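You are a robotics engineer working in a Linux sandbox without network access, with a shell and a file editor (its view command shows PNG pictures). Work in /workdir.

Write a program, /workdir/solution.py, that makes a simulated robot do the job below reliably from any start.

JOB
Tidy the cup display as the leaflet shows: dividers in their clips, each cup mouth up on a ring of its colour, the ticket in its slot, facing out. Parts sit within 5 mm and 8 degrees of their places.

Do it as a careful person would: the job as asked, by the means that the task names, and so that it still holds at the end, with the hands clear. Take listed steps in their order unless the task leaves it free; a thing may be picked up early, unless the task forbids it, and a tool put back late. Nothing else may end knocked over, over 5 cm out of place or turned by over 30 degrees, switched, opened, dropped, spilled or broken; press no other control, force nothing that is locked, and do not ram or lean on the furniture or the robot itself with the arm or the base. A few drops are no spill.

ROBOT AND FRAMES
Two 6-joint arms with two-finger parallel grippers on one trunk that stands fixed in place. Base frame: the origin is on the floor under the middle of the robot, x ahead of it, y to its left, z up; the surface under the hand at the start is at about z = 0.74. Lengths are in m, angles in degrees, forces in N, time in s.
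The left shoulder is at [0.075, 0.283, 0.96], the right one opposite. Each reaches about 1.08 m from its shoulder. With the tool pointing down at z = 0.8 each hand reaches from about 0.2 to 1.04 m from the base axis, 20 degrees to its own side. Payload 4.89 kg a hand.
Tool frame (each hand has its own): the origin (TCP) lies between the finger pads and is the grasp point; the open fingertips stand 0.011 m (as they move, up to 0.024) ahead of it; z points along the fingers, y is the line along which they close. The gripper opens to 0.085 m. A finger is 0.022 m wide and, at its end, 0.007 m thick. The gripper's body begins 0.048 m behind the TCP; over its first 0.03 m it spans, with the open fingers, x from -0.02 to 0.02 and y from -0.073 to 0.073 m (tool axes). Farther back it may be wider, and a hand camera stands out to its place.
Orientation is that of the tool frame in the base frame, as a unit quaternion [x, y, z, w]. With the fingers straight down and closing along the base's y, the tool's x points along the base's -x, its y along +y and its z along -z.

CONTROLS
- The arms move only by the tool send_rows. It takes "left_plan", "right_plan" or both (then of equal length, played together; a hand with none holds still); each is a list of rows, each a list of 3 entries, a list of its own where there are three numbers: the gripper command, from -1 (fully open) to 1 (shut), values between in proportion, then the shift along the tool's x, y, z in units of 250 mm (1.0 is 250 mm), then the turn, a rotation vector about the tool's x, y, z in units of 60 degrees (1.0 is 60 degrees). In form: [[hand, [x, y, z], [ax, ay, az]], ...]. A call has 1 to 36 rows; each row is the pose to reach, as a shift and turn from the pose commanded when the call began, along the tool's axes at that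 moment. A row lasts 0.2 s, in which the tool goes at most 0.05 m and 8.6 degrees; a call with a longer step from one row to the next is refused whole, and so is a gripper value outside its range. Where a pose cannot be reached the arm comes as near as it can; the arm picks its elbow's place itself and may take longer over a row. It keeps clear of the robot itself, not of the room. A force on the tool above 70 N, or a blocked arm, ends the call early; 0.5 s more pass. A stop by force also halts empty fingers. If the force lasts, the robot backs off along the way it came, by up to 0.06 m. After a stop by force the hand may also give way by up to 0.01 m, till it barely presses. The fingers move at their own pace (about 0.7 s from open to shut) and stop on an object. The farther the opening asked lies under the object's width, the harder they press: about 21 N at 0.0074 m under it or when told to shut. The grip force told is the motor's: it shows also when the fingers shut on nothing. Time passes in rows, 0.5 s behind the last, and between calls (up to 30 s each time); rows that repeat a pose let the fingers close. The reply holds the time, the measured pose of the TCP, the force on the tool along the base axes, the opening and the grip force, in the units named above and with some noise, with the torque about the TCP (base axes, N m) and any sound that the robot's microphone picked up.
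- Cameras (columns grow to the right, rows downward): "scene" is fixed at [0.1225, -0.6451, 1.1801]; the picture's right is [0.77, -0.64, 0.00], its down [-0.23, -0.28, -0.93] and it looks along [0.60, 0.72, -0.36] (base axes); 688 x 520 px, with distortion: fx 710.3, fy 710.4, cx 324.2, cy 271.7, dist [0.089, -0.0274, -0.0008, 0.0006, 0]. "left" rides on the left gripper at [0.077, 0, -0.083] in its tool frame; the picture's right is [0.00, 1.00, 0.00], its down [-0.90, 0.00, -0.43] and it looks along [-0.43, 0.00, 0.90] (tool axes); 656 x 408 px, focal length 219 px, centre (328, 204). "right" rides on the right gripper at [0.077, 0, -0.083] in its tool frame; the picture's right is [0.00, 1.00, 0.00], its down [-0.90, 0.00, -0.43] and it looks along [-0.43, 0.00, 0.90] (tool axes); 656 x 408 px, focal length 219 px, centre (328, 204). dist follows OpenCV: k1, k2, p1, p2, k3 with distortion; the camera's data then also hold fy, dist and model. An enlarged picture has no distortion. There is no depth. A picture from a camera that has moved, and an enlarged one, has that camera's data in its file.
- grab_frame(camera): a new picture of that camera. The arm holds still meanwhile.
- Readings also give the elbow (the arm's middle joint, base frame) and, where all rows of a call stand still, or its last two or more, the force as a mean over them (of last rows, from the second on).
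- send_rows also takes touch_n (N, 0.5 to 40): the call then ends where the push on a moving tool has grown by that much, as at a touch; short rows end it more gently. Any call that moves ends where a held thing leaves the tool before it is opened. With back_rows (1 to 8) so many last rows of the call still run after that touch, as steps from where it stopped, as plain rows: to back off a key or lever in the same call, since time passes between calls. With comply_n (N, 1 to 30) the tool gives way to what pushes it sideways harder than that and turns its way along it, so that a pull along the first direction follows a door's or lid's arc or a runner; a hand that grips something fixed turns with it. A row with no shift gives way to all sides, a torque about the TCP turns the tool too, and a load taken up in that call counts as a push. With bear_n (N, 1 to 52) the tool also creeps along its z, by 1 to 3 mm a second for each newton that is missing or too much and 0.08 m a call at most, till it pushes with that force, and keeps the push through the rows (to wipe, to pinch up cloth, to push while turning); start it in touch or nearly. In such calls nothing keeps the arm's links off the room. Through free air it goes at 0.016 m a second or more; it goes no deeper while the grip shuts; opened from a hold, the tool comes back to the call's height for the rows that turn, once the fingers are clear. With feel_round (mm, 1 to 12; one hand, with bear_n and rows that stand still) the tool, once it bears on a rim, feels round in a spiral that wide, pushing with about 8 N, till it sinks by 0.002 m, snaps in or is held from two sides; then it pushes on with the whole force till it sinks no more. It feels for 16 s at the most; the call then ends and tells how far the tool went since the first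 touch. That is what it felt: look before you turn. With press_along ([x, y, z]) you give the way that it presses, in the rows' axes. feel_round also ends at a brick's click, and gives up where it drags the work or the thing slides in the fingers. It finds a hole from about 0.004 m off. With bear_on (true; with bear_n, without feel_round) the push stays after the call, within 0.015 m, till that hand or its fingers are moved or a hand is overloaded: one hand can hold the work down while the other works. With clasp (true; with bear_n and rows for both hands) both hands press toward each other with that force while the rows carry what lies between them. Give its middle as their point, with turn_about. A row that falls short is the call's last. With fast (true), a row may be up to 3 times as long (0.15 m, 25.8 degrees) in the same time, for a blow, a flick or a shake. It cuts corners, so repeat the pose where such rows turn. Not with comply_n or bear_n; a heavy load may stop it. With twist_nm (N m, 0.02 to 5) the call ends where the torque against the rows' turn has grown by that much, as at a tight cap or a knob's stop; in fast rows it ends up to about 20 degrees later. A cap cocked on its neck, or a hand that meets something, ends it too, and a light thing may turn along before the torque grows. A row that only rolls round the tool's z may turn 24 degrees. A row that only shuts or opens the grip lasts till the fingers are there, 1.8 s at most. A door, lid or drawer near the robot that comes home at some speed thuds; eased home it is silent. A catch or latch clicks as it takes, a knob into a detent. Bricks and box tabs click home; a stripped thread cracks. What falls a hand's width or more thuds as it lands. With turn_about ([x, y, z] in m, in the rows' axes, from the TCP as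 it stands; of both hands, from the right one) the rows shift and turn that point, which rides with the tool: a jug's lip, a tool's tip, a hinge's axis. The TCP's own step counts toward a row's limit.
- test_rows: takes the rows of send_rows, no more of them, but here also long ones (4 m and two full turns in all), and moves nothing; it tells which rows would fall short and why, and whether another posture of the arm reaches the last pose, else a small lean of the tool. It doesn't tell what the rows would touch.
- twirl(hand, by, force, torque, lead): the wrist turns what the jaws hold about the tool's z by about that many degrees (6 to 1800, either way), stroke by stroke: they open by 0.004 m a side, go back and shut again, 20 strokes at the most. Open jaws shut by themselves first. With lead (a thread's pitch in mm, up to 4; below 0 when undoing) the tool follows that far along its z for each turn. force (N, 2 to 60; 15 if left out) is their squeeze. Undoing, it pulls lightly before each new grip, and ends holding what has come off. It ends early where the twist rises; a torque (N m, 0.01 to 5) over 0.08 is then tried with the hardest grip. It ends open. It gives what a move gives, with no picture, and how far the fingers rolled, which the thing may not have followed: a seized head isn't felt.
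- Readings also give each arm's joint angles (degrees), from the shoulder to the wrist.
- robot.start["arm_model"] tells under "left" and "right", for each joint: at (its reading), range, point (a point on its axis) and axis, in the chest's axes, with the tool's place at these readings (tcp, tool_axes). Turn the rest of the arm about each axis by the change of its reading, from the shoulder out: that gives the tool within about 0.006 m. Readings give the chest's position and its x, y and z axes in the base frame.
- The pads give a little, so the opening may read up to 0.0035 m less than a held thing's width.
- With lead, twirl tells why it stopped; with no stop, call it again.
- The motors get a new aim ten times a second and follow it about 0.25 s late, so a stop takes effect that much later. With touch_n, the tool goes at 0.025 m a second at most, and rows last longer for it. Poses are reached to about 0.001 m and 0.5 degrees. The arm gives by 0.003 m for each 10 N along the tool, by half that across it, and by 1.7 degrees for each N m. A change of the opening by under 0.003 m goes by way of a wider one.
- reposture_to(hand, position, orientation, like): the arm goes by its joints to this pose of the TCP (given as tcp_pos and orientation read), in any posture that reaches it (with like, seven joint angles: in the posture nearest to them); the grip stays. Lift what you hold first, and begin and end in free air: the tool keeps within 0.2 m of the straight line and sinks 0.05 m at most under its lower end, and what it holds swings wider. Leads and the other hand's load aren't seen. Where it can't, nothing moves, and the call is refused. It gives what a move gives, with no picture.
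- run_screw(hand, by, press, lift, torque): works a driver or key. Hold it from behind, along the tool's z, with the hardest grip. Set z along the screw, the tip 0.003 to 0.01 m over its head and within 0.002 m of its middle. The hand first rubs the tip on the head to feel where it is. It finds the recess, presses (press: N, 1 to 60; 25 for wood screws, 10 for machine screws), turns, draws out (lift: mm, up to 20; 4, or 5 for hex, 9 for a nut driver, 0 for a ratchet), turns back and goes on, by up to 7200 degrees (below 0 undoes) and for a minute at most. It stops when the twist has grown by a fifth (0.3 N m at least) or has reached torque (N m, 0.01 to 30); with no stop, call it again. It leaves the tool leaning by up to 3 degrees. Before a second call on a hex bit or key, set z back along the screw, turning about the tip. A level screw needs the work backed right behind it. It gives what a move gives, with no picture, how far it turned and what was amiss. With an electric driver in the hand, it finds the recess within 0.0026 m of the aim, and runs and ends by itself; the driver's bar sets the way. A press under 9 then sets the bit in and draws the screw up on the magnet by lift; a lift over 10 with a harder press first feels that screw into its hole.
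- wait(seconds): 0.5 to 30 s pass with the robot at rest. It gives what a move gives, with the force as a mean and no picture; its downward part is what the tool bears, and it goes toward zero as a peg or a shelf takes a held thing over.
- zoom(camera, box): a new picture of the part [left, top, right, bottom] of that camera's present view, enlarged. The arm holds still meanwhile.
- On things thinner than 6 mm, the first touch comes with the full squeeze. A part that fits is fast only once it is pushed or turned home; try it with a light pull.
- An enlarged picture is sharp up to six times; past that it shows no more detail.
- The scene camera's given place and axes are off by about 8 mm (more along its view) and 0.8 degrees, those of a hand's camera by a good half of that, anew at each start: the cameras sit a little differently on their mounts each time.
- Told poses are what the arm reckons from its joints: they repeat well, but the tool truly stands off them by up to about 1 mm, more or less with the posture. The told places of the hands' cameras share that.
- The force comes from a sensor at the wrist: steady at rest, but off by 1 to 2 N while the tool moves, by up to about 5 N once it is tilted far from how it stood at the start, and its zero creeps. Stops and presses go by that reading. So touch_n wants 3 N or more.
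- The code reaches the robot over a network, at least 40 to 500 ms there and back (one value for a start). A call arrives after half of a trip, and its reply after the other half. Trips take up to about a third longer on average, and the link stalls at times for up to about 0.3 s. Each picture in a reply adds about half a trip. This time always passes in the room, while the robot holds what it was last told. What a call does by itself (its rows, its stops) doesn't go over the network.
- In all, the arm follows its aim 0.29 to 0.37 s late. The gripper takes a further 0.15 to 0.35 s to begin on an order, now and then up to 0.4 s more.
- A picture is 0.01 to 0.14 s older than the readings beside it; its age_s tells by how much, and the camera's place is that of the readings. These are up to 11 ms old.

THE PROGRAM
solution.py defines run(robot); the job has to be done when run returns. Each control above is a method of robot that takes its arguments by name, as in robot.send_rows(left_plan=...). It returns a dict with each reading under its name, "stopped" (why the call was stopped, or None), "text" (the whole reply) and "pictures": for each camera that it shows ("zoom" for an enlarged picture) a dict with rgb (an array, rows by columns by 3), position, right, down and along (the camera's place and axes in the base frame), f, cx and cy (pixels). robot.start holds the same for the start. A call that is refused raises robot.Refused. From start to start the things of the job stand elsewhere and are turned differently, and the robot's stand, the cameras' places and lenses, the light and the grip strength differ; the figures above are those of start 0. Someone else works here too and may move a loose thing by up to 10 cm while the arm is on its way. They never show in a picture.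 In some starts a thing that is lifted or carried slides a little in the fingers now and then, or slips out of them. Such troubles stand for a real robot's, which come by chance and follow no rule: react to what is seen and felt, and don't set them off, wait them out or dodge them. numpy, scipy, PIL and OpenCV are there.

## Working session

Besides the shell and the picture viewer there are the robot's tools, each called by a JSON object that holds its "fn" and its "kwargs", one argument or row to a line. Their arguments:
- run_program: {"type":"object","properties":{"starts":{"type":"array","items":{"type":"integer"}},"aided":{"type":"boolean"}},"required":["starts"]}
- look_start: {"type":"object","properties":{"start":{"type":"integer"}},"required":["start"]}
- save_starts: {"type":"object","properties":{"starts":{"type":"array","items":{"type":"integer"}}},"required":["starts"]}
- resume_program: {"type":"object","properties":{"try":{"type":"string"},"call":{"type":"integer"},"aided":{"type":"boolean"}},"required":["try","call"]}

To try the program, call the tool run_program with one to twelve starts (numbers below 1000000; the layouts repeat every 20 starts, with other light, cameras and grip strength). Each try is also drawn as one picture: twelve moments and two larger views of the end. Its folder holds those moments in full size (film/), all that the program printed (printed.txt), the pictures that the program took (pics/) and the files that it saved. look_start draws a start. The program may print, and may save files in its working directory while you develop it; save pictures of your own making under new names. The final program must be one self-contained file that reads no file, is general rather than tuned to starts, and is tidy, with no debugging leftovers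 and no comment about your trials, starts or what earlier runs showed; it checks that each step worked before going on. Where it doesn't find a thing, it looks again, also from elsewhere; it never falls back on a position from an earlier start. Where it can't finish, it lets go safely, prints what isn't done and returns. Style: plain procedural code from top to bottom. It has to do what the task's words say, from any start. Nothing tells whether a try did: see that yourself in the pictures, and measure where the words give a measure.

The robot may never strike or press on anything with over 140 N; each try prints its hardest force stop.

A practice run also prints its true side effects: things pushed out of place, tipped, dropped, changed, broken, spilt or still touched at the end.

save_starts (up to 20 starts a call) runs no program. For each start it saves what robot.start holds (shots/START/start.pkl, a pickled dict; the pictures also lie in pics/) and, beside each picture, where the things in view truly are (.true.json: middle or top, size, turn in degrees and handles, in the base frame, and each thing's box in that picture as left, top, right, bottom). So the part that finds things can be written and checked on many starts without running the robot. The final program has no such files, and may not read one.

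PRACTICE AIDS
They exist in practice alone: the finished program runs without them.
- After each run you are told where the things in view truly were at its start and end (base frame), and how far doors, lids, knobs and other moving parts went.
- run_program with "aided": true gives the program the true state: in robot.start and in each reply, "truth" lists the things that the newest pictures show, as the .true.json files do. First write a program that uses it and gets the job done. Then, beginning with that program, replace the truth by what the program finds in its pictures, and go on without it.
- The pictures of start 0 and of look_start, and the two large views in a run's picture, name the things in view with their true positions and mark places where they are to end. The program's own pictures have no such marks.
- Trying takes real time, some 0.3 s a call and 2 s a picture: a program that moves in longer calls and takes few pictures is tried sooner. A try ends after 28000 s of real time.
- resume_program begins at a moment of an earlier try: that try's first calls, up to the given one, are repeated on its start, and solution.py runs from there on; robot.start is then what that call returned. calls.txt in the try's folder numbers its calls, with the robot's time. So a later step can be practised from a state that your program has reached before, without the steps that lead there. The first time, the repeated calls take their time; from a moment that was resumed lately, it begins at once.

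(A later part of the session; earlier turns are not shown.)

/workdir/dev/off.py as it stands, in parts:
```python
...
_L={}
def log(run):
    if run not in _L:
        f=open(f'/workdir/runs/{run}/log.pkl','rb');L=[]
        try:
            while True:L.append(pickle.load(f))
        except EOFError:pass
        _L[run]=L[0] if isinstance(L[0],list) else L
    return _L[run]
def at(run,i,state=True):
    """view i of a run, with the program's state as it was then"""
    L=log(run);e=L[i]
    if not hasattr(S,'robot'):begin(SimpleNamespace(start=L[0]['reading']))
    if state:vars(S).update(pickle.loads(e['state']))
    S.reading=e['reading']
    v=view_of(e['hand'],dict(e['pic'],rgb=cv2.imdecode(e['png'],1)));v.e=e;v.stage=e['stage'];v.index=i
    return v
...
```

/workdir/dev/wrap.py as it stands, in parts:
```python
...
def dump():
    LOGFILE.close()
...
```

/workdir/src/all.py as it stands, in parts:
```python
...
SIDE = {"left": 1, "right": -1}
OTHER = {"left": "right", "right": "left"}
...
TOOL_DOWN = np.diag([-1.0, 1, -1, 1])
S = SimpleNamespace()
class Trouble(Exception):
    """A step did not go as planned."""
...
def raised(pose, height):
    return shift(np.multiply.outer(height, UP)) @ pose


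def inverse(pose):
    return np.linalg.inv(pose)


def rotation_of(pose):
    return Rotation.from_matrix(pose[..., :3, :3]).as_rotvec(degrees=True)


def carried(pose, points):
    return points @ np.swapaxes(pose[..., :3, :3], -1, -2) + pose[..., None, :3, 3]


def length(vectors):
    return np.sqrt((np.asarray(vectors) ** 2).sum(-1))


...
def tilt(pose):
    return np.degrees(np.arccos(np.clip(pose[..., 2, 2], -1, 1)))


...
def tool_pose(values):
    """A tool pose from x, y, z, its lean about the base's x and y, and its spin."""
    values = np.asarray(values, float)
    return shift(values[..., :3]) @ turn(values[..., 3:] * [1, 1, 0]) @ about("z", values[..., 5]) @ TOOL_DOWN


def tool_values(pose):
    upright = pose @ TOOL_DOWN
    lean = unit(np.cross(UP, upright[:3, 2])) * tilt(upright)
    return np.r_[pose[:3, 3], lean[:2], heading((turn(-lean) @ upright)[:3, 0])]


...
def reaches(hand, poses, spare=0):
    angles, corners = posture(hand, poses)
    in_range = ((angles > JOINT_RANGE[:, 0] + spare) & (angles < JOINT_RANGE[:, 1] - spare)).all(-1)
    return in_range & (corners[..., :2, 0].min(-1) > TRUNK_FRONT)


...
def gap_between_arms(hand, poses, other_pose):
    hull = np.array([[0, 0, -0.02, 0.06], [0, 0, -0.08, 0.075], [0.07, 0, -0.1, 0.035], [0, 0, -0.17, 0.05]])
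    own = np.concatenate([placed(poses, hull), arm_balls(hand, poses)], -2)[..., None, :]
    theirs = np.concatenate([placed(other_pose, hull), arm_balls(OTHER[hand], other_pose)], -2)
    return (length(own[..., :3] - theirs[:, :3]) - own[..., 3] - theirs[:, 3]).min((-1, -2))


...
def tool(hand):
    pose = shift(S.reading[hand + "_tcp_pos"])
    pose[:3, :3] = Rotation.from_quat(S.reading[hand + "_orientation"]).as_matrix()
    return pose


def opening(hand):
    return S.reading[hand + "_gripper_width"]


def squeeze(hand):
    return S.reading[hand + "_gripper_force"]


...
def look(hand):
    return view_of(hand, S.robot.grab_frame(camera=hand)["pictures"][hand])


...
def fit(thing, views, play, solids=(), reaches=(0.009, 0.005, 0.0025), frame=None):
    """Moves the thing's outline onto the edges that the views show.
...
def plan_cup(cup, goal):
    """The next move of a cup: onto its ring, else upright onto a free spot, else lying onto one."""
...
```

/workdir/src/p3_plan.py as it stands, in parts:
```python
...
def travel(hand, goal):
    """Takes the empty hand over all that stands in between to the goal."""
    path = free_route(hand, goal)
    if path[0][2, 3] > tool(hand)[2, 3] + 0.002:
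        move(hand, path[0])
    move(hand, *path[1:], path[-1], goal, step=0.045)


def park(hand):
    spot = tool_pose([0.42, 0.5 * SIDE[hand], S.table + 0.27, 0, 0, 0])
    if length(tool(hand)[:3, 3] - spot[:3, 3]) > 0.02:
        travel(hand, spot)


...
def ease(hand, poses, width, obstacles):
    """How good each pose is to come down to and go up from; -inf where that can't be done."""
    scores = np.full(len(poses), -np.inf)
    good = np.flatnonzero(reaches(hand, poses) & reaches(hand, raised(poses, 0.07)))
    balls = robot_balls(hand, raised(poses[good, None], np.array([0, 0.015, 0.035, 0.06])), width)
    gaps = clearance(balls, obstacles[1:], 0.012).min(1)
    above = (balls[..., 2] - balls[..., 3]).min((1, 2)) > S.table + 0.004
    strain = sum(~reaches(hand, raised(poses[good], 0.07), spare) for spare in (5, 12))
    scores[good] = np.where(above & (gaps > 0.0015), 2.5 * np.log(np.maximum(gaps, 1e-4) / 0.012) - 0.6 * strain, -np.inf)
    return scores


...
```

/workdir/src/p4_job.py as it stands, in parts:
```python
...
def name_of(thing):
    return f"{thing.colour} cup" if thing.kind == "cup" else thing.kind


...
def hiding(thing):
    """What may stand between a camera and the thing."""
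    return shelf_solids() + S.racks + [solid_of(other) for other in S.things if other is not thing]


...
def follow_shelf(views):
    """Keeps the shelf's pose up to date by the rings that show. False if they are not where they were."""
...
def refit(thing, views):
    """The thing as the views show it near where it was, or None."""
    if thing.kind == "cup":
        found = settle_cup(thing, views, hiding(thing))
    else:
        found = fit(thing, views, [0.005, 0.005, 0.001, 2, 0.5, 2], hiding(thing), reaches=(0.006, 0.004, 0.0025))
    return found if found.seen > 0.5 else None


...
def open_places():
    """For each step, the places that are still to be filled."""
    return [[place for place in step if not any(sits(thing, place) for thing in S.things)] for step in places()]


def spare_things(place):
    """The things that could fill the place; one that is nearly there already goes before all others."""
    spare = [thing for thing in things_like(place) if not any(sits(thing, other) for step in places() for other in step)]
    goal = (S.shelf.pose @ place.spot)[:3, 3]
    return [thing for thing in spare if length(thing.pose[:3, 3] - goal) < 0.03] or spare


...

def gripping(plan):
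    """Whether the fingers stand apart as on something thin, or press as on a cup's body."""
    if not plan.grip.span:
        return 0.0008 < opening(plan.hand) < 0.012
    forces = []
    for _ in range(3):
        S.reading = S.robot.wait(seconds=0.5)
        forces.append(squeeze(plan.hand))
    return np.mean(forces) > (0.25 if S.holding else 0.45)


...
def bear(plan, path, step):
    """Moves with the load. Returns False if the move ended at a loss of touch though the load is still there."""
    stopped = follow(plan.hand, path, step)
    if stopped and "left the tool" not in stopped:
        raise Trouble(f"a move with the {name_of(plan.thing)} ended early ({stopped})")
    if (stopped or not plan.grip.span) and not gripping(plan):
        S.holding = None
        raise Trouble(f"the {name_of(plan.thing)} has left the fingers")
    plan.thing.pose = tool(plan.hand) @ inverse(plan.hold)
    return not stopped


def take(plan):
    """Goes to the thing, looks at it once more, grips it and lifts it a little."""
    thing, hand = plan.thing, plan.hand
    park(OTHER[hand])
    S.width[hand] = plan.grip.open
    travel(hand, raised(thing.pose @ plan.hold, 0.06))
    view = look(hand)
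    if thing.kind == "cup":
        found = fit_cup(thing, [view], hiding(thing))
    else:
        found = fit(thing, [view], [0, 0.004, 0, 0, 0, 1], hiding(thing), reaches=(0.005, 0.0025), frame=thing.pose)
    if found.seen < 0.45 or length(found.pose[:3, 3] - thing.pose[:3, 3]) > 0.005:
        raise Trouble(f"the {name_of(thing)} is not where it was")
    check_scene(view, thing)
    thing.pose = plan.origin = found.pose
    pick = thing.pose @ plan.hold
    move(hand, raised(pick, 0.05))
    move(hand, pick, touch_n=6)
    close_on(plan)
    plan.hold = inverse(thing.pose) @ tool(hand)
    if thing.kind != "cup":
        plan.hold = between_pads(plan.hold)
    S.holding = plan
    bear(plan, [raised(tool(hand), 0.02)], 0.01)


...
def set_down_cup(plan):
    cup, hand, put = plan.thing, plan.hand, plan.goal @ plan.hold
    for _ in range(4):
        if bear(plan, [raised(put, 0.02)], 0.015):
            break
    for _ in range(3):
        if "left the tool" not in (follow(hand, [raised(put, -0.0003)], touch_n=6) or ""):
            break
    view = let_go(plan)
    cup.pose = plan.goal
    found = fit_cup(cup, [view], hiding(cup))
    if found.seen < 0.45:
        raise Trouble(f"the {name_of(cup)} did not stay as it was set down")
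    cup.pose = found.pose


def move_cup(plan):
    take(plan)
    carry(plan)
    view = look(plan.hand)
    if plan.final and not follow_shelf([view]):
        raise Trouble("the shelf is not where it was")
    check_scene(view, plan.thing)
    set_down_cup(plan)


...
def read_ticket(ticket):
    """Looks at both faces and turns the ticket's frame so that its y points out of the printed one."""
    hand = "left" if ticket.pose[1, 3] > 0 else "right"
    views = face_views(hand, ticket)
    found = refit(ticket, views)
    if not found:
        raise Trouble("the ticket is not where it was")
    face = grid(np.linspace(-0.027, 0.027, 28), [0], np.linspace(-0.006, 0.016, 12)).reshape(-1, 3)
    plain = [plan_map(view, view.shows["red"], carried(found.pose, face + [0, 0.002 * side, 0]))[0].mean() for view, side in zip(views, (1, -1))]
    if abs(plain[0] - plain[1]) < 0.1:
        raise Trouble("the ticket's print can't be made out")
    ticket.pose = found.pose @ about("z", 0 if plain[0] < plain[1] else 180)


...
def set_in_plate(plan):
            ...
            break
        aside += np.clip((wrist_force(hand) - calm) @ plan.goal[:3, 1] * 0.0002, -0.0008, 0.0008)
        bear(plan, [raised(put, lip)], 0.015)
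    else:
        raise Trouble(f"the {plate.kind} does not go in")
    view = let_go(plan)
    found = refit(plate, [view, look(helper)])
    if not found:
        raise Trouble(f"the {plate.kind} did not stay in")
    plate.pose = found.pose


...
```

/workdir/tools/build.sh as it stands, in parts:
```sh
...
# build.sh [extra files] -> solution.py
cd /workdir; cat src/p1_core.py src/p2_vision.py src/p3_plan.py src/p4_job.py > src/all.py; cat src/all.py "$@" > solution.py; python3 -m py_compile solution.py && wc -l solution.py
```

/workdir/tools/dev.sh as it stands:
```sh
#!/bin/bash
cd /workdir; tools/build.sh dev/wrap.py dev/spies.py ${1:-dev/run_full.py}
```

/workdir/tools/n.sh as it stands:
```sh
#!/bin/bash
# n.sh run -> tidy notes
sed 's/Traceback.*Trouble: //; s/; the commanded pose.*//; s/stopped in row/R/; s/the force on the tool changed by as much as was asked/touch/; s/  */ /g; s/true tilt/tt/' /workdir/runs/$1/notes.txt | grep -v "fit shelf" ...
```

View /workdir/view/a.png

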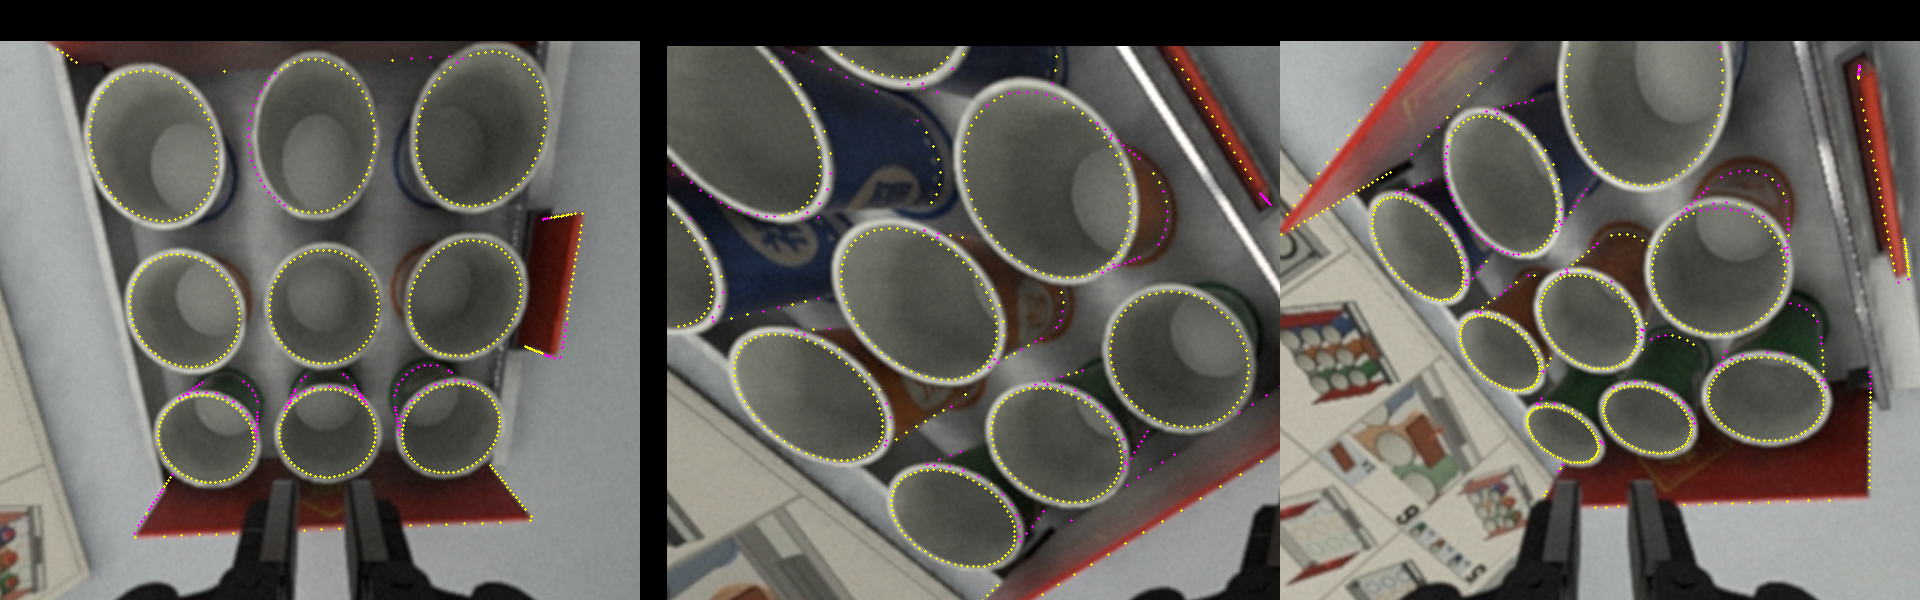

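```bash
cd /workdir; for r in runs/020_*; do echo $r; tools/n.sh $(basename $r) 200 | awk '/TAKE ticket/{p=1} p' | grep "letgo\|done" | cut -c1-170; done; cd dev; cat > t5.py <<'E'
from off import *
import off
for run in sys.argv[1:]:
    L=log(run); out=[]
    for i,e in enumerate(L):
        st=pickle.loads(e['state']); H=st['holding']
        if H and H.thing.kind=='ticket': last=i; plan=H; shelf=st['shelf']
    t=lambda e:[x for x in e['truth'] if 'ticket' in x['name']][0]
    T=inverse(shelf.pose)
    try:
        r=L[last]['reading'];h=plan.hand
        print(run,h,'lean',round(float(tilt(plan.grip.pose@TOOL_DOWN))),[(np.round(carried(T,np.array([t(L[k])['centre']]))[0]*1000,1).tolist(),t(L[k])['tilt']) for k in (last,last+1,len(L)-1)], np.round(carried(T,np.array([r[h+'_tcp_pos']]))[0]*1000,1))
    except Exception as ex: print(run,ex)
    off._L.clear(); del last
E
python3 t5.py $(ls ../runs | grep "^02[03]" | grep -v 023_start21)
```

```text
runs/020_start10
[c413 v90 t726] letgo 0.0041 28.9 [-0.4 -0.4 0.5] [-0.3 0.4 0.4]
[c417 v92 t730] done at [500.6 10.7 772.7] tilt 0.5 | err [-0.4 -0.3 -0.3] tt 0 yaw -88.0 [ 0.2 0.6 -0.4]
runs/020_start13
[c612 v158 t1130] letgo 0.0039 25.4 [0.7 0. 1. ] [0. 0.4 0.2]
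[c616 v160 t1133] done at [678.6 185.1 772.6] tilt 0.8 | err [-0.4 0.1 -0.4] tt 0 yaw 176.0 [-0.1 0.2 -0.4]
runs/020_start15
[c416 v98 t766] letgo 0.004 24.0 [ 0.2 -0.8 0.7] [ 0.8 0.5 -0.2]
[c420 v100 t770] done at [606.5 184.3 774.1] tilt 0.3 | err [0.5 0.3 1.1] tt 0 yaw -180.0 [0.8 1.1 1. ]
runs/020_start18
[c429 v93 t841] letgo 0.0041 30.9 [-1.4 -0.1 0.6] [-0.1 -0.1 -0.7]
[c433 v95 t845] done at [644.2 63.2 773.5] tilt 0.2 | err [ 0.2 -0.8 0.5] tt 0 yaw -89.0 [0. 0.3 0.3]
runs/020_start19
[c455 v101 t945] letgo 0.0039 20.4 [0.2 0.9 2.6] [0.4 0.4 0.4]
[c459 v103 t948] done at [721.1 29.6 772.3] tilt 0.7 | err [ 1.1 1.6 -0.7] tt 4 yaw 93.0 [-0.7 2.8 -1.1]
runs/020_start5
[c423 v98 t924] letgo 0.004 31.7 [0. 0.7 2. ] [-0.1 0.2 0.2]
[c427 v100 t928] done at [522.3 88. 773. ] tilt 0.7 | err [-0.7 -0. 0. ] tt 0 yaw -92.0 [ 0.3 0.5 -0.2]
runs/020_start6
[c473 v96 t869] letgo 0.0039 19.7 [0.3 1.8 1. ] [-0.4 -0.5 -0.8]
[c477 v98 t873] done at [555.4 11.5 771.5] tilt 0.3 | err [-0.6 -0.5 -1.5] tt 0 yaw -89.0 [-0.2 0.6 -1.6]
runs/020_start7
[c453 v100 t778] letgo 0.0039 31.9 [1.9 0.1 1.6] [ 0.5 -0.2 0.4]
[c457 v102 t781] done at [564.2 227.2 773. ] tilt 0.4 | err [-0.8 1.2 -0. ] tt 0 yaw 179.0 [-0.5 0.9 -0.7]
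runs/020_start9
[c489 v128 t802] letgo 0.0041 21.0 [0. 0.1 0.6] [ 0.2 0.1 -1.3]
[c493 v130 t806] done at [507.9 19.4 771.5] tilt 0.6 | err [ 0.9 -0.6 -1.5] tt 0 yaw -89.0 [-0.1 -0. -2.2]
020_start10 right lean 0 [([-121.2, 0.5, 41.9], 1), ([-122.2, 0.6, 20.9], 0), ([-122.2, 0.6, 20.9], 0)] [-121.2    0.3   67.5]
020_start13 right lean 0 [([-122.2, 0.3, 43.1], 0), ([-122.2, 0.3, 21.1], 0), ([-122.2, 0.3, 21.1], 0)] [-122.     0.2   71.3]
020_start15 right lean 0 [([-122.8, 0.3, 41.9], 0), ([-122.8, 0.3, 20.9], 0), ([-122.8, 0.3, 20.9], 0)] [-122.2   -0.2   67.2]
020_start18 right lean 0 [([-121.5, -0.2, 42.8], 0), ([-122.5, 0.9, 20.8], 0), ([-122.5, 0.9, 20.8], 0)] [-121.2    0.    69.1]
020_start19 right lean 0 [([-121.6, 1.8, 43.6], 0), ([-123.7, 0.9, 20.6], 4), ([-123.7, 0.9, 20.6], 4)] [-121.8    1.6   70.1]
020_start5 right lean 0 [([-121.7, 0.3, 42.7], 1), ([-121.7, 0.3, 20.7], 0), ([-121.7, 0.3, 20.7], 0)] [-122.4    0.1   69.3]
020_start6 right lean 0 [([-123.0, 0.3, 43.9], 1), ([-122.0, 0.3, 20.9], 0), ([-122.0, 0.3, 20.9], 0)] [-122.8    0.2   70.7]
020_start7 left lean 0 [([-121.7, 0.4, 42.3], 0), ([-121.7, 0.4, 20.3], 0), ([-121.7, 0.4, 20.3], 0)] [-122.5    1.2   68.9]
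020_start9 right lean 0 [([-121.9, 0.5, 43.4], 1), ([-122.9, 0.5, 20.4], 0), ([-122.9, 0.5, 20.4], 0)] [-121.4   -0.7   70.2]
023_start20 right lean 0 [([-121.6, -0.0, 44.0], 1), ([-119.7, 0.0, 21.0], 7), ([-119.7, 0.0, 21.0], 7)] [-121.5   -0.1   69.3]
023_start22 right lean 0 [([-122.0, -0.0, 43.7], 0), ([-122.1, 1.0, 20.7], 0), ([-122.1, 1.0, 20.7], 0)] [-122.1   -0.3   70.2]
023_start23 right lean 0 [([-121.3, -0.7, 43.0], 0), ([-124.3, -0.6, 21.0], 7), ([-124.3, -0.6, 21.0], 7)] [-121.8   -0.1   69.3]
023_start24 right lean 0 [([-121.2, 0.2, 43.2], 0), ([-122.2, 0.2, 21.2], 0), ([-122.2, 0.2, 21.2], 0)] [-121.8    0.    70.3]
023_start28 right lean 0 [([-121.6, -1.3, 42.5], 4), ([-122.6, -0.2, 20.5], 0), ([-122.6, -0.2, 20.5], 0)] [-121.9    2.2   68.6]
023_start31 right lean 0 [([-122.1, -1.1, 42.7], 0), ([-123.0, -0.0, 20.7], 0), ([-123.0, -0.0, 20.7], 0)] [-122.1   -0.    69.1]
023_start32 right lean 0 [([-122.1, 0.8, 43.1], 0), ([-122.1, 0.8, 21.1], 0), ([-122.1, 0.8, 21.1], 0)] [-122.1    0.4   70.3]
023_start34 right lean 0 [([-121.6, 0.0, 42.8], 0), ([-121.6, 0.0, 20.8], 0), ([-121.6, 0.0, 20.8], 0)] [-121.8   -0.1   68.4]
023_start36 right lean 0 [([-122.9, -1.2, 44.3], 0), ([-121.8, -0.3, 20.3], 0), ([-121.8, -0.3, 20.3], 0)] [-122.2   -0.5   70.1]
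023_start37 right lean 0 [([-121.0, 1.1, 41.9], 0), ([-121.9, 0.0, 20.9], 0), ([-121.9, 0.0, 20.9], 0)] [-122.2    1.6   69.3]
```

```bash
cd /workdir; for r in runs/013_* runs/020_*; do tools/n.sh $(basename $r) 150 | grep -v "STOCK\|  fit\| fit " | grep -B4 "TROUBLE.*left the fingers" | grep "TAKE\|gripped\|!!\|TROUBLE" | cut -c1-120 | sed "s/^/$(basename $r) /"; done; for r in 20 22; do grep -h "left the tool" runs/023_start$r/notes.txt | cut -c1-80; done; ls runs/013_start1/film
```

```text
013_start0 [c85 v37 t193] == TAKE green cup left lean 6 final True goal [0.757 0.087 0.784] tilt 0 score -0.1 at [889. 310.2 771.6]
013_start0 [c92 v38 t211] gripped 0.0043 18.5
013_start0 [c95 v39 t213] !! R 15 (left hand): the held thing left the tool
013_start0 [c96 v40 t216] TROUBLE the green cup has left the fingers | 
013_start0 [c339 v117 t708] == TAKE blue cup left lean 53 final False goal [0.658 0.365 0.772] tilt 0 score -6.0 at [658.2 346.2 76
013_start0 [c344 v118 t719] !! R 2 (left hand): the held thing left the tool
013_start0 [c345 v118 t724] gripped 0.0493 0.1
013_start0 [c349 v120 t730] TROUBLE the blue cup has left the fingers | 
013_start1 [c66 v32 t150] == TAKE divider right lean 0 final 1 goal [0.707 0.03 0.797] tilt 0 score -0.4 at [ 664.8 -350.4 791.2] t
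013_start1 [c72 v33 t171] gripped 0.0027 20.9
013_start1 [c74 v33 t172] !! R 17 (right hand): the held thing left the tool
013_start1 [c75 v34 t176] TROUBLE the divider has left the fingers | 
013_start4 [c246 v86 t461] == TAKE orange cup left lean 67 final False goal [0.625 0.286 0.771] tilt 0 score -9.0 at [810.9 167. 76
013_start4 [c252 v87 t473] gripped 0.048 2.4
013_start4 [c253 v88 t473] TROUBLE the orange cup has left the fingers | 
013_start4 [c254 v88 t473] !! R 1 (left hand): the held thing left the tool
013_start4 [c277 v98 t519] == TAKE orange cup left lean 67 final False goal [0.625 0.286 0.771] tilt 0 score -9.3 at [812.5 167.4 7
013_start4 [c283 v99 t540] !! R 2 (left hand): the held thing left the tool
013_start4 [c284 v99 t544] gripped 0.0476 2.4
013_start4 [c285 v100 t544] TROUBLE the orange cup has left the fingers | 
013_start4 [c286 v100 t544] !! R 1 (left hand): touch
013_start4 [c309 v110 t589] == TAKE orange cup left lean 67 final False goal [0.625 0.286 0.771] tilt 0 score -9.1 at [812. 167.1 7
013_start4 [c315 v111 t609] !! R 2 (left hand): the held thing left the tool
013_start4 [c316 v111 t612] gripped 0.0476 1.9
013_start4 [c317 v112 t612] TROUBLE the orange cup has left the fingers | 
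013_start4 [c318 v112 t612] !! R 1 (left hand): touch
013_start4 [c341 v122 t658] == TAKE orange cup left lean 67 final False goal [0.625 0.286 0.771] tilt 0 score -8.8 at [811.7 166.5 
013_start4 [c347 v123 t678] !! R 2 (left hand): the held thing left the tool
013_start4 [c348 v123 t680] !! R 2 (left hand): the held thing left the tool
013_start4 [c349 v124 t682] TROUBLE the orange cup has left the fingers | 
013_start4 [c350 v124 t682] !! R 1 (left hand): touch
013_start4 [c373 v134 t727] == TAKE orange cup left lean 67 final False goal [0.625 0.286 0.771] tilt 0 score -7.8 at [809.4 158.5 
013_start4 [c380 v135 t750] gripped 0.0476 1.1
013_start4 [c381 v136 t750] TROUBLE the orange cup has left the fingers | 
013_start4 [c382 v136 t750] !! R 1 (left hand): touch
013_start4 [c405 v146 t796] == TAKE orange cup left lean 67 final False goal [0.625 0.286 0.771] tilt 0 score -7.9 at [809. 157.7 7
013_start4 [c412 v147 t818] gripped 0.0476 0.5
013_start4 [c413 v148 t818] TROUBLE the orange cup has left the fingers | 
013_start4 [c414 v148 t818] !! R 1 (left hand): the held thing left the tool
013_start4 [c437 v158 t864] == TAKE orange cup left lean 67 final False goal [0.625 0.286 0.771] tilt 0 score -8.0 at [810.5 157.2 
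013_start4 [c443 v159 t883] !! R 2 (left hand): the held thing left the tool
013_start4 [c444 v159 t887] gripped 0.0472 1.2
013_start4 [c445 v160 t887] TROUBLE the orange cup has left the fingers | 
013_start4 [c446 v160 t887] !! R 1 (left hand): touch
013_start4 [c469 v170 t933] == TAKE orange cup left lean 67 final False goal [0.625 0.286 0.771] tilt 0 score -8.2 at [811.2 155.8 
013_start4 [c476 v171 t955] gripped 0.0476 1.2
013_start4 [c477 v172 t955] TROUBLE the orange cup has left the fingers | 
013_start4 [c478 v172 t955] !! R 1 (left hand): the held thing left the tool
013_start4 [c501 v182 t1000] == TAKE orange cup left lean 67 final False goal [0.625 0.286 0.771] tilt 0 score -8.4 at [812.2 155.9
013_start4 [c508 v183 t1022] gripped 0.0476 1.0
013_start4 [c509 v184 t1022] TROUBLE the orange cup has left the fingers | 
013_start4 [c510 v184 t1022] !! R 1 (left hand): the held thing left the tool
013_start4 [c533 v194 t1068] == TAKE orange cup left lean 67 final False goal [0.625 0.286 0.771] tilt 0 score -8.8 at [812.2 154.4
013_start4 [c539 v195 t1087] !! R 2 (left hand): the held thing left the tool
013_start4 [c540 v195 t1091] gripped 0.0472 1.3
013_start4 [c541 v196 t1091] TROUBLE the orange cup has left the fingers | 
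013_start4 [c542 v196 t1091] !! R 1 (left hand): touch
013_start4 [c565 v206 t1137] == TAKE orange cup left lean 67 final False goal [0.625 0.286 0.771] tilt 0 score -9.1 at [812.4 153.5
013_start4 [c572 v207 t1158] gripped 0.0476 0.8
013_start4 [c573 v208 t1158] TROUBLE the orange cup has left the fingers | 
013_start4 [c574 v208 t1158] !! R 1 (left hand): touch
013_start4 [c597 v218 t1204] == TAKE orange cup left lean 67 final False goal [0.625 0.286 0.771] tilt 0 score -9.7 at [813.6 152.5
013_start4 [c604 v219 t1226] gripped 0.0476 1.4
013_start4 [c605 v220 t1226] TROUBLE the orange cup has left the fingers | 
013_start4 [c606 v220 t1226] !! R 1 (left hand): touch
013_start4 [c629 v230 t1272] == TAKE orange cup left lean 67 final False goal [0.625 0.286 0.771] tilt 0 score -10.1 at [814.6 152.
013_start4 [c636 v231 t1294] gripped 0.046 1.8
013_start4 [c637 v232 t1294] TROUBLE the orange cup has left the fingers | 
013_start8 [c215 v77 t496] == TAKE blue cup left lean 67 final False goal [0.63 0.41 0.772] tilt 0 score -6.2 at [618.6 391.5 765.2
013_start8 [c220 v78 t507] !! R 2 (left hand): the held thing left the tool
013_start8 [c221 v78 t512] gripped 0.0468 0.2
013_start8 [c222 v79 t512] TROUBLE the blue cup has left the fingers | 
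013_start8 [c652 v237 t1501] == TAKE orange cup left lean 6 final True goal [0.589 0.085 0.784] tilt 0 score -0.1 at [705.5 309.2 7
013_start8 [c658 v238 t1515] gripped 0.0043 39.9
013_start8 [c661 v239 t1517] !! R 2 (left hand): the held thing left the tool
013_start8 [c662 v240 t1518] TROUBLE the orange cup has left the fingers | 
020_start13 [c213 v82 t417] == TAKE orange cup left lean 6 final 1 goal [ 0.665 -0.004 0.783] tilt 0 score -0.0 at [528.4 385.9 771.
020_start13 [c219 v83 t429] gripped 0.0047 26.3 under 0
020_start13 [c221 v83 t430] !! R 13 (left hand): the held thing left the tool
020_start13 [c221 v83 t434] TROUBLE the orange cup has left the fingers | 
020_start15 [c151 v47 t305] == TAKE green cup left lean 6 final 1 goal [0.673 0.061 0.784] tilt 0 score -0.0 at [800. 388.6 771.6] t
020_start15 [c157 v48 t317] gripped 0.0048 25.2 under 0
020_start15 [c159 v48 t318] !! R 11 (left hand): the held thing left the tool
020_start15 [c159 v48 t321] TROUBLE the green cup has left the fingers | 
020_start19 [c382 v78 t782] gripped 0.0533 0.9 under -1.5
020_start19 [c391 v80 t799] == TAKE orange cup right lean 6 final 1 goal [0.663 0.026 0.784] tilt 0 score -0.1 at [ 736. -159.9 771.
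020_start19 [c397 v81 t814] TROUBLE the orange cup has left the fingers | 
020_start5 [c91 v36 t237] gripped 0.0044 32.7 under 0
020_start5 [c99 v38 t252] == TAKE blue cup right lean 6 final 1 goal [0.71 0.015 0.784] tilt 0 score -0.0 at [ 543.1 -112.6 771.8] 
020_start5 [c106 v39 t272] TROUBLE the blue cup has left the fingers | 
[c232 v57 t463]    !! stopped in row 1 (right hand): the held thing left the too
[c330 v72 t624]    !! stopped in row 8 (left hand): the held thing left the tool
[c243 v60 t438]    !! stopped in row 9 (right hand): the held thing left the too
[c404 v97 t729]    !! stopped in row 2 (left hand): the held thing left the tool
00_0s.png
01_42s.png
02_81s.png
03_146s.png
04_223s.png
05_326s.png
06_511s.png
07_719s.png
08_966s.png
09_1135s.png
10_1335s.png
11_1497s.png
```

View /workdir/runs/013_start1/film.png

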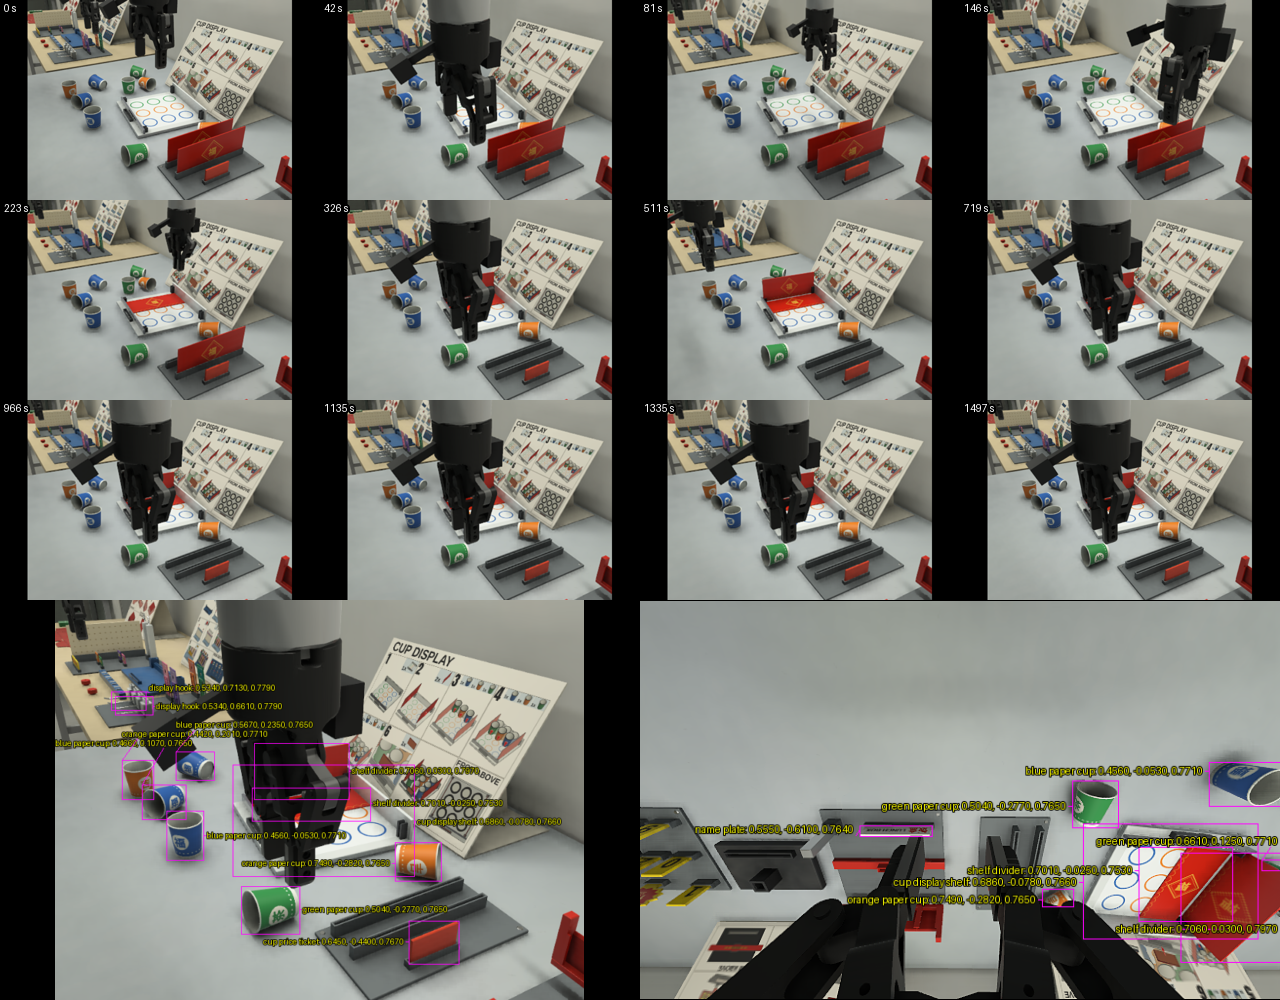

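```bash
cd /workdir/dev; cat > t6.py <<'E'
from off import *
import off
for run in sys.argv[1:]:
    L=log(run); sb=0; print(run)
    for i,e in enumerate(L):
        st=pickle.loads(e['state'])
        if st['setbacks']>sb:
            for k in (i-2,i-1,i):
                x=L[k]; s=pickle.loads(x['state']); h=x['hand']; H=s['holding']
                print('  ',k,'c',x['call'],h,np.round(x['reading'][h+'_tcp_pos'],3),x['reading'][h+'_gripper_width'],(name_of(H.thing),H.hand,H.final,np.round(H.goal[:3,3],3)) if H else '')
            s=pickle.loads(L[i-1]['state'])
            for t in s['things']:
                ts=[q for q in L[i-1]['truth']+L[i]['truth'] if q['name'].split()[0]==name_of(t).split()[0] or t.kind in q['name'] and t.kind!='cup']
                d=min([length(np.array(q['centre'])-t.pose[:3,3]) for q in ts],default=-1)
                if d>0.004: print('      off',name_of(t),np.round(t.pose[:3,3],3),round(d,3))
        sb=st['setbacks']
    off._L.clear()
E
python3 t6.py 023_start32 023_start34 023_start36 023_start20 023_start22
```

```text
023_start32
   40 c 109 right [ 0.75  -0.03   0.928] 0.005 ('blue cup', 'right', True, array([ 0.759, -0.054,  0.783]))
   41 c 114 right [ 0.751 -0.029  0.878] 0.0201 
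   42 c 119 left [0.474 0.114 0.958] 0.0851 
   50 c 136 right [ 0.693 -0.086  0.959] 0.032 
   51 c 138 right [ 0.83  -0.286  1.071] 0.032 
   52 c 141 left [0.474 0.114 0.962] 0.0851 
023_start34
   41 c 114 right [ 0.663 -0.013  0.879] 0.0199 
   42 c 116 right [0.383 0.274 0.866] 0.0199 
   43 c 121 left [0.385 0.129 0.96 ] 0.085 
      off orange cup [0.409 0.271 0.772] 0.056
023_start36
   41 c 115 right [0.762 0.041 0.879] 0.0201 
   42 c 118 left [0.505 0.249 0.867] 0.0201 
   43 c 122 left [0.482 0.177 0.961] 0.032 
      off orange cup [0.522 0.268 0.772] 0.07
023_start20
   71 c 322 left [0.653 0.36  0.837] 0.0671 
   72 c 324 left [0.647 0.389 0.866] 0.0196 
   73 c 334 left [0.467 0.123 0.96 ] 0.0121 
023_start22
   59 c 235 right [0.43  0.058 0.839] 0.0672 
   60 c 237 right [0.406 0.072 0.867] 0.02 
   61 c 248 left [0.434 0.119 0.961] 0.02 
   70 c 267 right [ 0.829 -0.281  1.071] 0.012 
   71 c 269 right [0.444 0.06  0.867] 0.02 
   72 c 277 left [0.434 0.12  0.959] 0.02 
```

```bash
cd /workdir/dev; sed -n '114,120p;138,142p' ../runs/023_start32/calls.txt | tr '\n' ';'; cat > t7.py <<'E'
from off import *
run='023_start32'
v=at(run,52); 
step=[s for s in open_places() if s][0]; place=step[0]; goal=S.shelf.pose@place.spot
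for cup in spare_things(place):
    p=plan_cup(cup,goal)
    if p: print(name_of(cup),cup.pose[:3,3],p.hand,p.score,p.final,tool_values(cup.pose@p.hold),tool_values(p.goal@p.hold))
print(tool_values(tool('left')),tool_values(tool('right')))
for i in range(60,68):
    e=log(run)[i];s=pickle.loads(e['state']);print(i,e['hand'],e['reading'][e['hand']+'_tcp_pos'],s['setbacks'])
E
python3 t7.py
```

```text
114 226.5 s grab_frame;115 228.3 s send_rows;116 229.8 s send_rows;117 235.7 s send_rows;118 240.0 s send_rows;119 240.2 s grab_frame;120 243.2 s send_rows;138 276.2 s grab_frame;139 284.6 s send_rows;140 289.0 s send_rows;141 289.1 s grab_frame;142 292.1 s send_rows;orange cup [ 0.677 -0.178  0.765] right -9.467253517035651 False [ 0.683 -0.178  0.771  3.017 36.877 -4.678] [  0.45    0.087   0.779  23.    -39.837  30.   ]
orange cup [0.734 0.218 0.765] left -14.804750217997823 False [  0.735   0.215   0.773   8.448   3.103 -69.829] [ 0.733  0.217  0.773 -4.5    7.794 30.   ]
orange cup [0.516 0.366 0.771] right -0.18275326339797632 True [  0.492   0.357   0.806   1.982  -5.344 110.351] [ 0.734  0.018  0.818 -1.051 -5.602 79.377]
[ 0.474  0.114  0.962 -0.115 -0.115  0.   ] [ 0.419 -0.498  1.011  0.001  0.229 -0.458]
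60 right [0.6921, -0.0861, 0.9601] 2
61 right [0.8311, -0.2863, 1.0697] 2
62 right [0.5044, 0.3406, 0.8662] 2
63 right [0.7385, -0.0043, 0.8995] 2
64 right [0.7404, -0.0038, 0.8832] 2
65 right [0.4347, -0.0553, 0.8333] 0
66 right [0.4588, -0.0656, 0.7977] 0
67 right [0.4586, -0.0661, 0.8373] 0
```

```bash
cd /workdir/dev; cat > t8.py <<'E'
from off import *
import off
rows=[]
for run in sys.argv[1:]:
    L=log(run)
    for i,e in enumerate(L):
        st=pickle.loads(e['state']); H=st['holding']
        if not H or H.thing.kind!='cup' or H.hand!=e['hand']: continue
        v=at(run,i); plan=S.holding; cup=plan.thing; T=tool(plan.hand); cup.pose=T@inverse(plan.hold)
        t=min((t for t in e['truth'] if cup.colour in t['name']),key=lambda t:length(np.array(t['centre'])-cup.pose[:3,3]))
        d=(np.array(t['centre'])-cup.pose[:3,3])@T[:3,:3]*1000
        f=fit(cup,[v],[0.002,0.0005,0.002,0.5,4,0],frame=T)
        m=(f.pose[:3,3]-cup.pose[:3,3])@T[:3,:3]*1000
        rows.append((run,i,plan.grip.span>0,f.seen,f.expected,*d,t['tilt']-float(tilt(cup.pose)),*m,float(length(rotation_of(inverse(cup.pose)@f.pose)))))
    off._L.clear()
pickle.dump(rows,open('held.pkl','wb'))
for body in (0,1):
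    R=[r for r in rows if r[2]==body]; A=np.array([r[3:] for r in R],float)
    print('body',body,len(R),'seen pct',np.percentile(A[:,0],[0,2,10,50]),'exp',np.percentile(A[:,1],[0,10,50]))
    print(' median',np.median(A,0),'\n mad',1.48*np.median(abs(A-np.median(A,0)),0))
    for r,a in zip(R,A):
        if a[0]<0.6 or length(a[2:5])>3 or abs(a[5])>4 or length(a[6:9])>3: print('  ',r[0],r[1],np.round(a,1))
E
time python3 t8.py $(ls ../runs | grep "^02[03]")
```

```text
body 0 182 seen pct [0.742 0.774 0.82  0.889] exp [49. 53. 56.]
 median [ 0.889 56.    -0.113  0.006  0.157  0.774  0.729  0.073 -1.094  0.998] 
 mad [0.047 1.48  0.586 0.691 0.541 0.138 0.689 0.389 0.558 0.311]
   020_start13 101 [ 0.9 53.   2.3 -0.3 -0.   0.6  3.   0.2 -1.3  0.6]
   020_start15 40 [ 0.9 58.   0.5  0.8  4.3  1.8  2.2  0.2  2.1  1.5]
   020_start15 66 [ 0.8 52.   0.4  0.4  0.   1.7  2.3 -0.9 -1.8  1.4]
   023_start21 41 [ 0.9 64.  -0.2 -0.6  6.3  0.7  0.1 -0.1  5.   0.4]
   023_start32 63 [ 1.  59.  -0.6  0.5  5.5  0.4  1.2 -0.3  4.6  0.8]
   023_start36 78 [ 0.9 60.  -0.8 -0.9  3.8  1.5  0.2 -0.8  1.8  1. ]
   023_start36 84 [ 0.9 59.  -0.5 -0.5  4.8  0.7  1.   0.5  2.3  1. ]
   023_start37 37 [ 0.8 61.  -0.1  0.5  4.7  0.9  1.7 -0.1  3.   0.9]
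   023_start37 49 [ 0.9 63.  -0.2  0.1  6.1  0.8  1.3  0.3  5.5  1. ]
   023_start37 55 [ 0.8 62.  -0.4  0.2  3.7  0.8  0.1  0.4  3.2  1.1]
body 1 141 seen pct [0.027 0.693 0.789 1.   ] exp [17. 18. 41.]
 median [ 1.    41.    -0.606 -0.111  1.085  0.071  0.183 -0.039  0.02   0.796] 
 mad [0.    4.44  0.938 0.558 0.63  0.571 0.637 0.335 0.827 0.783]
   020_start13 107 [ 0.  37.   0.4  4.3 52.8 82.8 -4.4 -0.1 -1.7  0.8]
   020_start15 63 [ 1.  43.  -3.2  0.7  1.1  0.6 -0.5 -0.6  0.8  1.3]
   020_start18 49 [ 1.  43.  -0.9  0.2  1.4  0.6 -0.9 -0.1  3.7  4.1]
   020_start5 63 [ 1.  41.  -2.5  0.3  2.2  0.7 -1.1  0.1  1.9  1.4]
   020_start7 62 [ 1.  41.  -1.4 -0.9  3.2  1.8 -1.3  0.7  2.1  1.2]
   020_start9 105 [ 1.  44.  -1.1 -0.3  2.1 -0.1 -0.8  0.   4.   3.5]
   023_start20 46 [ 1.  41.  -2.8 -0.1  1.2  1.9 -1.8 -0.9  1.6  1. ]
   023_start21 62 [ 0.8 19.   0.3 -0.2  2.1 -0.1 -1.2 -0.2  2.9  1.7]
   023_start23 46 [ 1.  40.  -3.7  0.8  0.9  0.9 -0.3  0.3 -0.2  0.3]
   023_start23 52 [  0.1  40.  -25.6 -32.5  24.1  84.5  -3.4   0.1  -0.6   4. ]
   023_start23 65 [ 1.  38.  -4.3  0.9  1.7  0.8 -5.8  1.1 -3.8 13.3]
   023_start31 79 [ 0.8 24.   3.9 -1.7  3.8  5.6  3.8 -1.4  2.7  0.5]
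   023_start36 81 [ 0.8 18.  -0.6 -0.5  3.  -0.2  0.1  0.1  0.8  1. ]
real	0m22.067s
user	0m21.615s
sys	0m0.692s
```

```bash
cd /workdir; python3 - <<'E'
def edit(p,*pairs):
    s=open(p).read()
    for a,b in pairs:
        assert s.count(a)==1,(a,s.count(a))
        s=s.replace(a,b)
    open(p,'w').write(s)
edit('src/p3_plan.py',
('''def park(hand):
    spot = tool_pose([0.42, 0.5 * SIDE[hand], S.table + 0.27, 0, 0, 0])
    if length(tool(hand)[:3, 3] - spot[:3, 3]) > 0.02:
        travel(hand, spot)
''','''def parking(hand):
    return tool_pose([0.42, 0.5 * SIDE[hand], S.table + 0.27, 0, 0, 0])


def park(hand):
    if length((tool(hand) - parking(hand))[:3, 3]) > 0.02:
        travel(hand, parking(hand))
'''),
('''    strain = sum(~reaches(hand, raised(poses[good], 0.07), spare) for spare in (5, 12))
    scores[good] = np.where(above & (gaps > 0.0015), 2.5 * np.log(np.maximum(gaps, 1e-4) / 0.012) - 0.6 * strain, -np.inf)
''','''    apart = gap_between_arms(hand, raised(poses[good], 0.07), parking(OTHER[hand]))
    strain = sum(~reaches(hand, raised(poses[good], 0.07), spare) for spare in (5, 12)) + (apart < 0.12)
    merit = 2.5 * np.log(np.maximum(gaps, 1e-4) / 0.012) - 0.6 * strain
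    scores[good] = np.where(above & (gaps > 0.0015) & (apart > 0.04), merit, -np.inf)
'''))
edit('src/p4_job.py',
('''[0.005, 0.005, 0.001, 2, 0.5, 2], hiding(thing), reaches=(0.006, 0.004, 0.0025))''','''[0.005, 0.005, 0.001, 5, 0.5, 2], hiding(thing), reaches=(0.006, 0.004, 0.0025), frame=thing.pose)'''),
('''def gripping(plan):
    """Whether the fingers stand apart as on something thin, or press as on a cup's body."""
    if not plan.grip.span:
        return 0.0008 < opening(plan.hand) < 0.012
    forces = []
    for _ in range(3):
        S.reading = S.robot.wait(seconds=0.5)
        forces.append(squeeze(plan.hand))
    return np.mean(forces) > (0.25 if S.holding else 0.45)
''','''def lose(thing, how):
    """Strikes the thing off the list, so that it is sought anew."""
    S.things = [other for other in S.things if other is not thing]
    if S.holding and S.holding.thing is thing:
        S.holding = None
    return Trouble(f"the {name_of(thing)} {how}")


def gripping(plan):
    """Whether the fingers stand apart as on something thin, or press as on a cup's body."""
    if not plan.grip.span:
        return 0.0008 < opening(plan.hand) < 0.012
    forces = []
    for _ in range(3):
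        S.reading = S.robot.wait(seconds=0.5)
        forces.append(squeeze(plan.hand))
    return np.mean(forces) > 0.45


def see_held_cup(plan):
    """Makes sure by a picture that the cup is in the fingers, and notes if it has slid down in them."""
    cup, view = plan.thing, look(plan.hand)
    found = fit(cup, [view], [0.002, 0.0005, 0.002, 0.5, 4, 0], frame=tool(plan.hand))
    if found.seen < 0.45:
        raise lose(cup, "has left the fingers")
    sag = cup.pose[2, 3] - found.pose[2, 3]
    if sag > 0.002 and not plan.grip.span:
        cup.pose = raised(cup.pose, -sag)
        plan.hold = inverse(cup.pose) @ tool(plan.hand)
    return view
'''),
('''    if (stopped or not plan.grip.span) and not gripping(plan):
        S.holding = None
        raise Trouble(f"the {name_of(plan.thing)} has left the fingers")
    plan.thing.pose = tool(plan.hand) @ inverse(plan.hold)
    return not stopped
''','''    plan.thing.pose = tool(plan.hand) @ inverse(plan.hold)
    if not plan.grip.span and not gripping(plan):
        raise lose(plan.thing, "has left the fingers")
    if plan.grip.span and stopped:
        see_held_cup(plan)
    return not stopped
'''),
('''        raise Trouble(f"the {name_of(thing)} is not where it was")
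    check_scene''','''        raise lose(thing, "is not where it was")
    check_scene'''),
('''    bear(plan, [raised(tool(hand), 0.02)], 0.01)
''','''    if bear(plan, [raised(tool(hand), 0.02)], 0.01) and plan.grip.span:
        see_held_cup(plan)
'''),
('''        raise Trouble(f"the {name_of(cup)} did not stay as it was set down")''','''        raise lose(cup, "did not stay as it was set down")'''),
('''    view = look(plan.hand)
    if plan.final and not follow_shelf([view]):''','''    view = see_held_cup(plan)
    if plan.final and not follow_shelf([view]):'''),
('''        raise Trouble("the ticket is not where it was")''','''        raise lose(ticket, "is not where it was")'''),
('''        raise Trouble(f"the {plate.kind} did not stay in")''','''        raise lose(plate, "did not stay in")'''),
)
E
tools/dev.sh; cd dev; cat t_plan.py | head -50; time python3 t_plan.py 12 7
```

```text
1578 solution.py
from off import *
# plans the whole job on the true layouts, moving the things in the mind only
def layout(s):
    d=pickle.load(open(f'/workdir/shots/{s}/start.pkl','rb'));begin(SimpleNamespace(start=d))
    T=list({(t['name'],tuple(t['centre'])):t for c in('scene','left','right') for t in json.load(open(f'/workdir/shots/{s}/pics/000_{c}.true.json'))['things']}.values())
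    S.ring_colours=['green','blue','orange']*3;lf=None
    for t in T:
        n,c=t['name'],np.array(t['centre'])
        if n=='cup display shelf':S.shelf=SimpleNamespace(pose=shift([*c[:2],0.752])@about('z',t['yaw']+90)@shift([0.0087,0,0]))
        if 'paper cup' in n:S.things.append(SimpleNamespace(kind='cup',colour=n.split()[0],pose=shift(c)@about('z',t['yaw']-90)@about('y',t['tilt'])))
        if n in('shelf divider','cup price ticket'):
            S.things.append(SimpleNamespace(kind=n.split()[-1],pose=shift(c)));S.racks+=rack_under(S.things[-1])
        if n=='cup display leaflet':lf=c
    dv=max([t.pose[:3,3] for t in S.things if t.kind=='divider'],key=lambda p:p[1])
    if lf is None:lf=dv+[0.255,0.25,0]
    S.leaflet=shift([lf[0]-0.1,lf[1],0.74])@about('y',30.4)
    mark_off()
out=[]
def fake(plan):
    t=plan.thing;pick=t.pose@plan.hold
    put=plan.goal@plan.hold
    g=[clearance(robot_balls(plan.hand,p,plan.grip.open),solids(t)[1:])*1000 for p in(pick,put)]
    k='^' if getattr(plan,'final',1) else('u' if plan.goal[2,2]>.9 else 'LIE')
    out.append(f"{name_of(t)[0]}{plan.hand[0].upper()}{k}{tilt(plan.grip.pose@TOOL_DOWN):.0f}({g[0]:.0f},{g[1]:.0f})")
    t.pose=plan.goal
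A.place_cup=A.place_plate=fake;A.read_ticket=lambda t:None
if __name__=='__main__':
  for s in map(int,sys.argv[1:]):
    layout(s);out.clear();t0=time.time()
    try:
        for i in range(30):
            st=[x for x in open_places() if x]
            if not st:break
            fill_one(st[0])
    except Trouble as e:out.append(str(e))
    print(s,len(S.things),' '.join(out),f'{time.time()-t0:.0f}s',flush=True)
12 12 dR^0(11,50) dR^0(30,50) gL^6(50,27) bR^6(31,27) oL^6(50,12) gRu60(50,28) gL^6(50,27) bLu60(50,14) bL^6(50,21) oRu46(12,50) oL^6(50,12) gLu60(27,14) gR^6(38,19) bLu53(34,34) bL^6(37,21) oLLIE74(23,40) oLu46(20,36) oL^6(32,12) tR^0(4,3) 8s
7 12 dR^0(11,50) dR^0(23,50) gL^6(47,15) bL^6(17,26) oL^6(45,19) gLu67(11,14) gR^6(50,26) bLu60(21,39) bL^6(50,25) oLu46(19,36) oL^6(50,27) gLu60(28,19) gL^6(50,22) bLu53(6,21) bL^6(44,22) oRLIE60(12,25) oLu53(23,17) oR^6(43,12) tL^0(4,3) 9s
real	0m17.041s
user	0m16.849s
sys	0m0.380s
```

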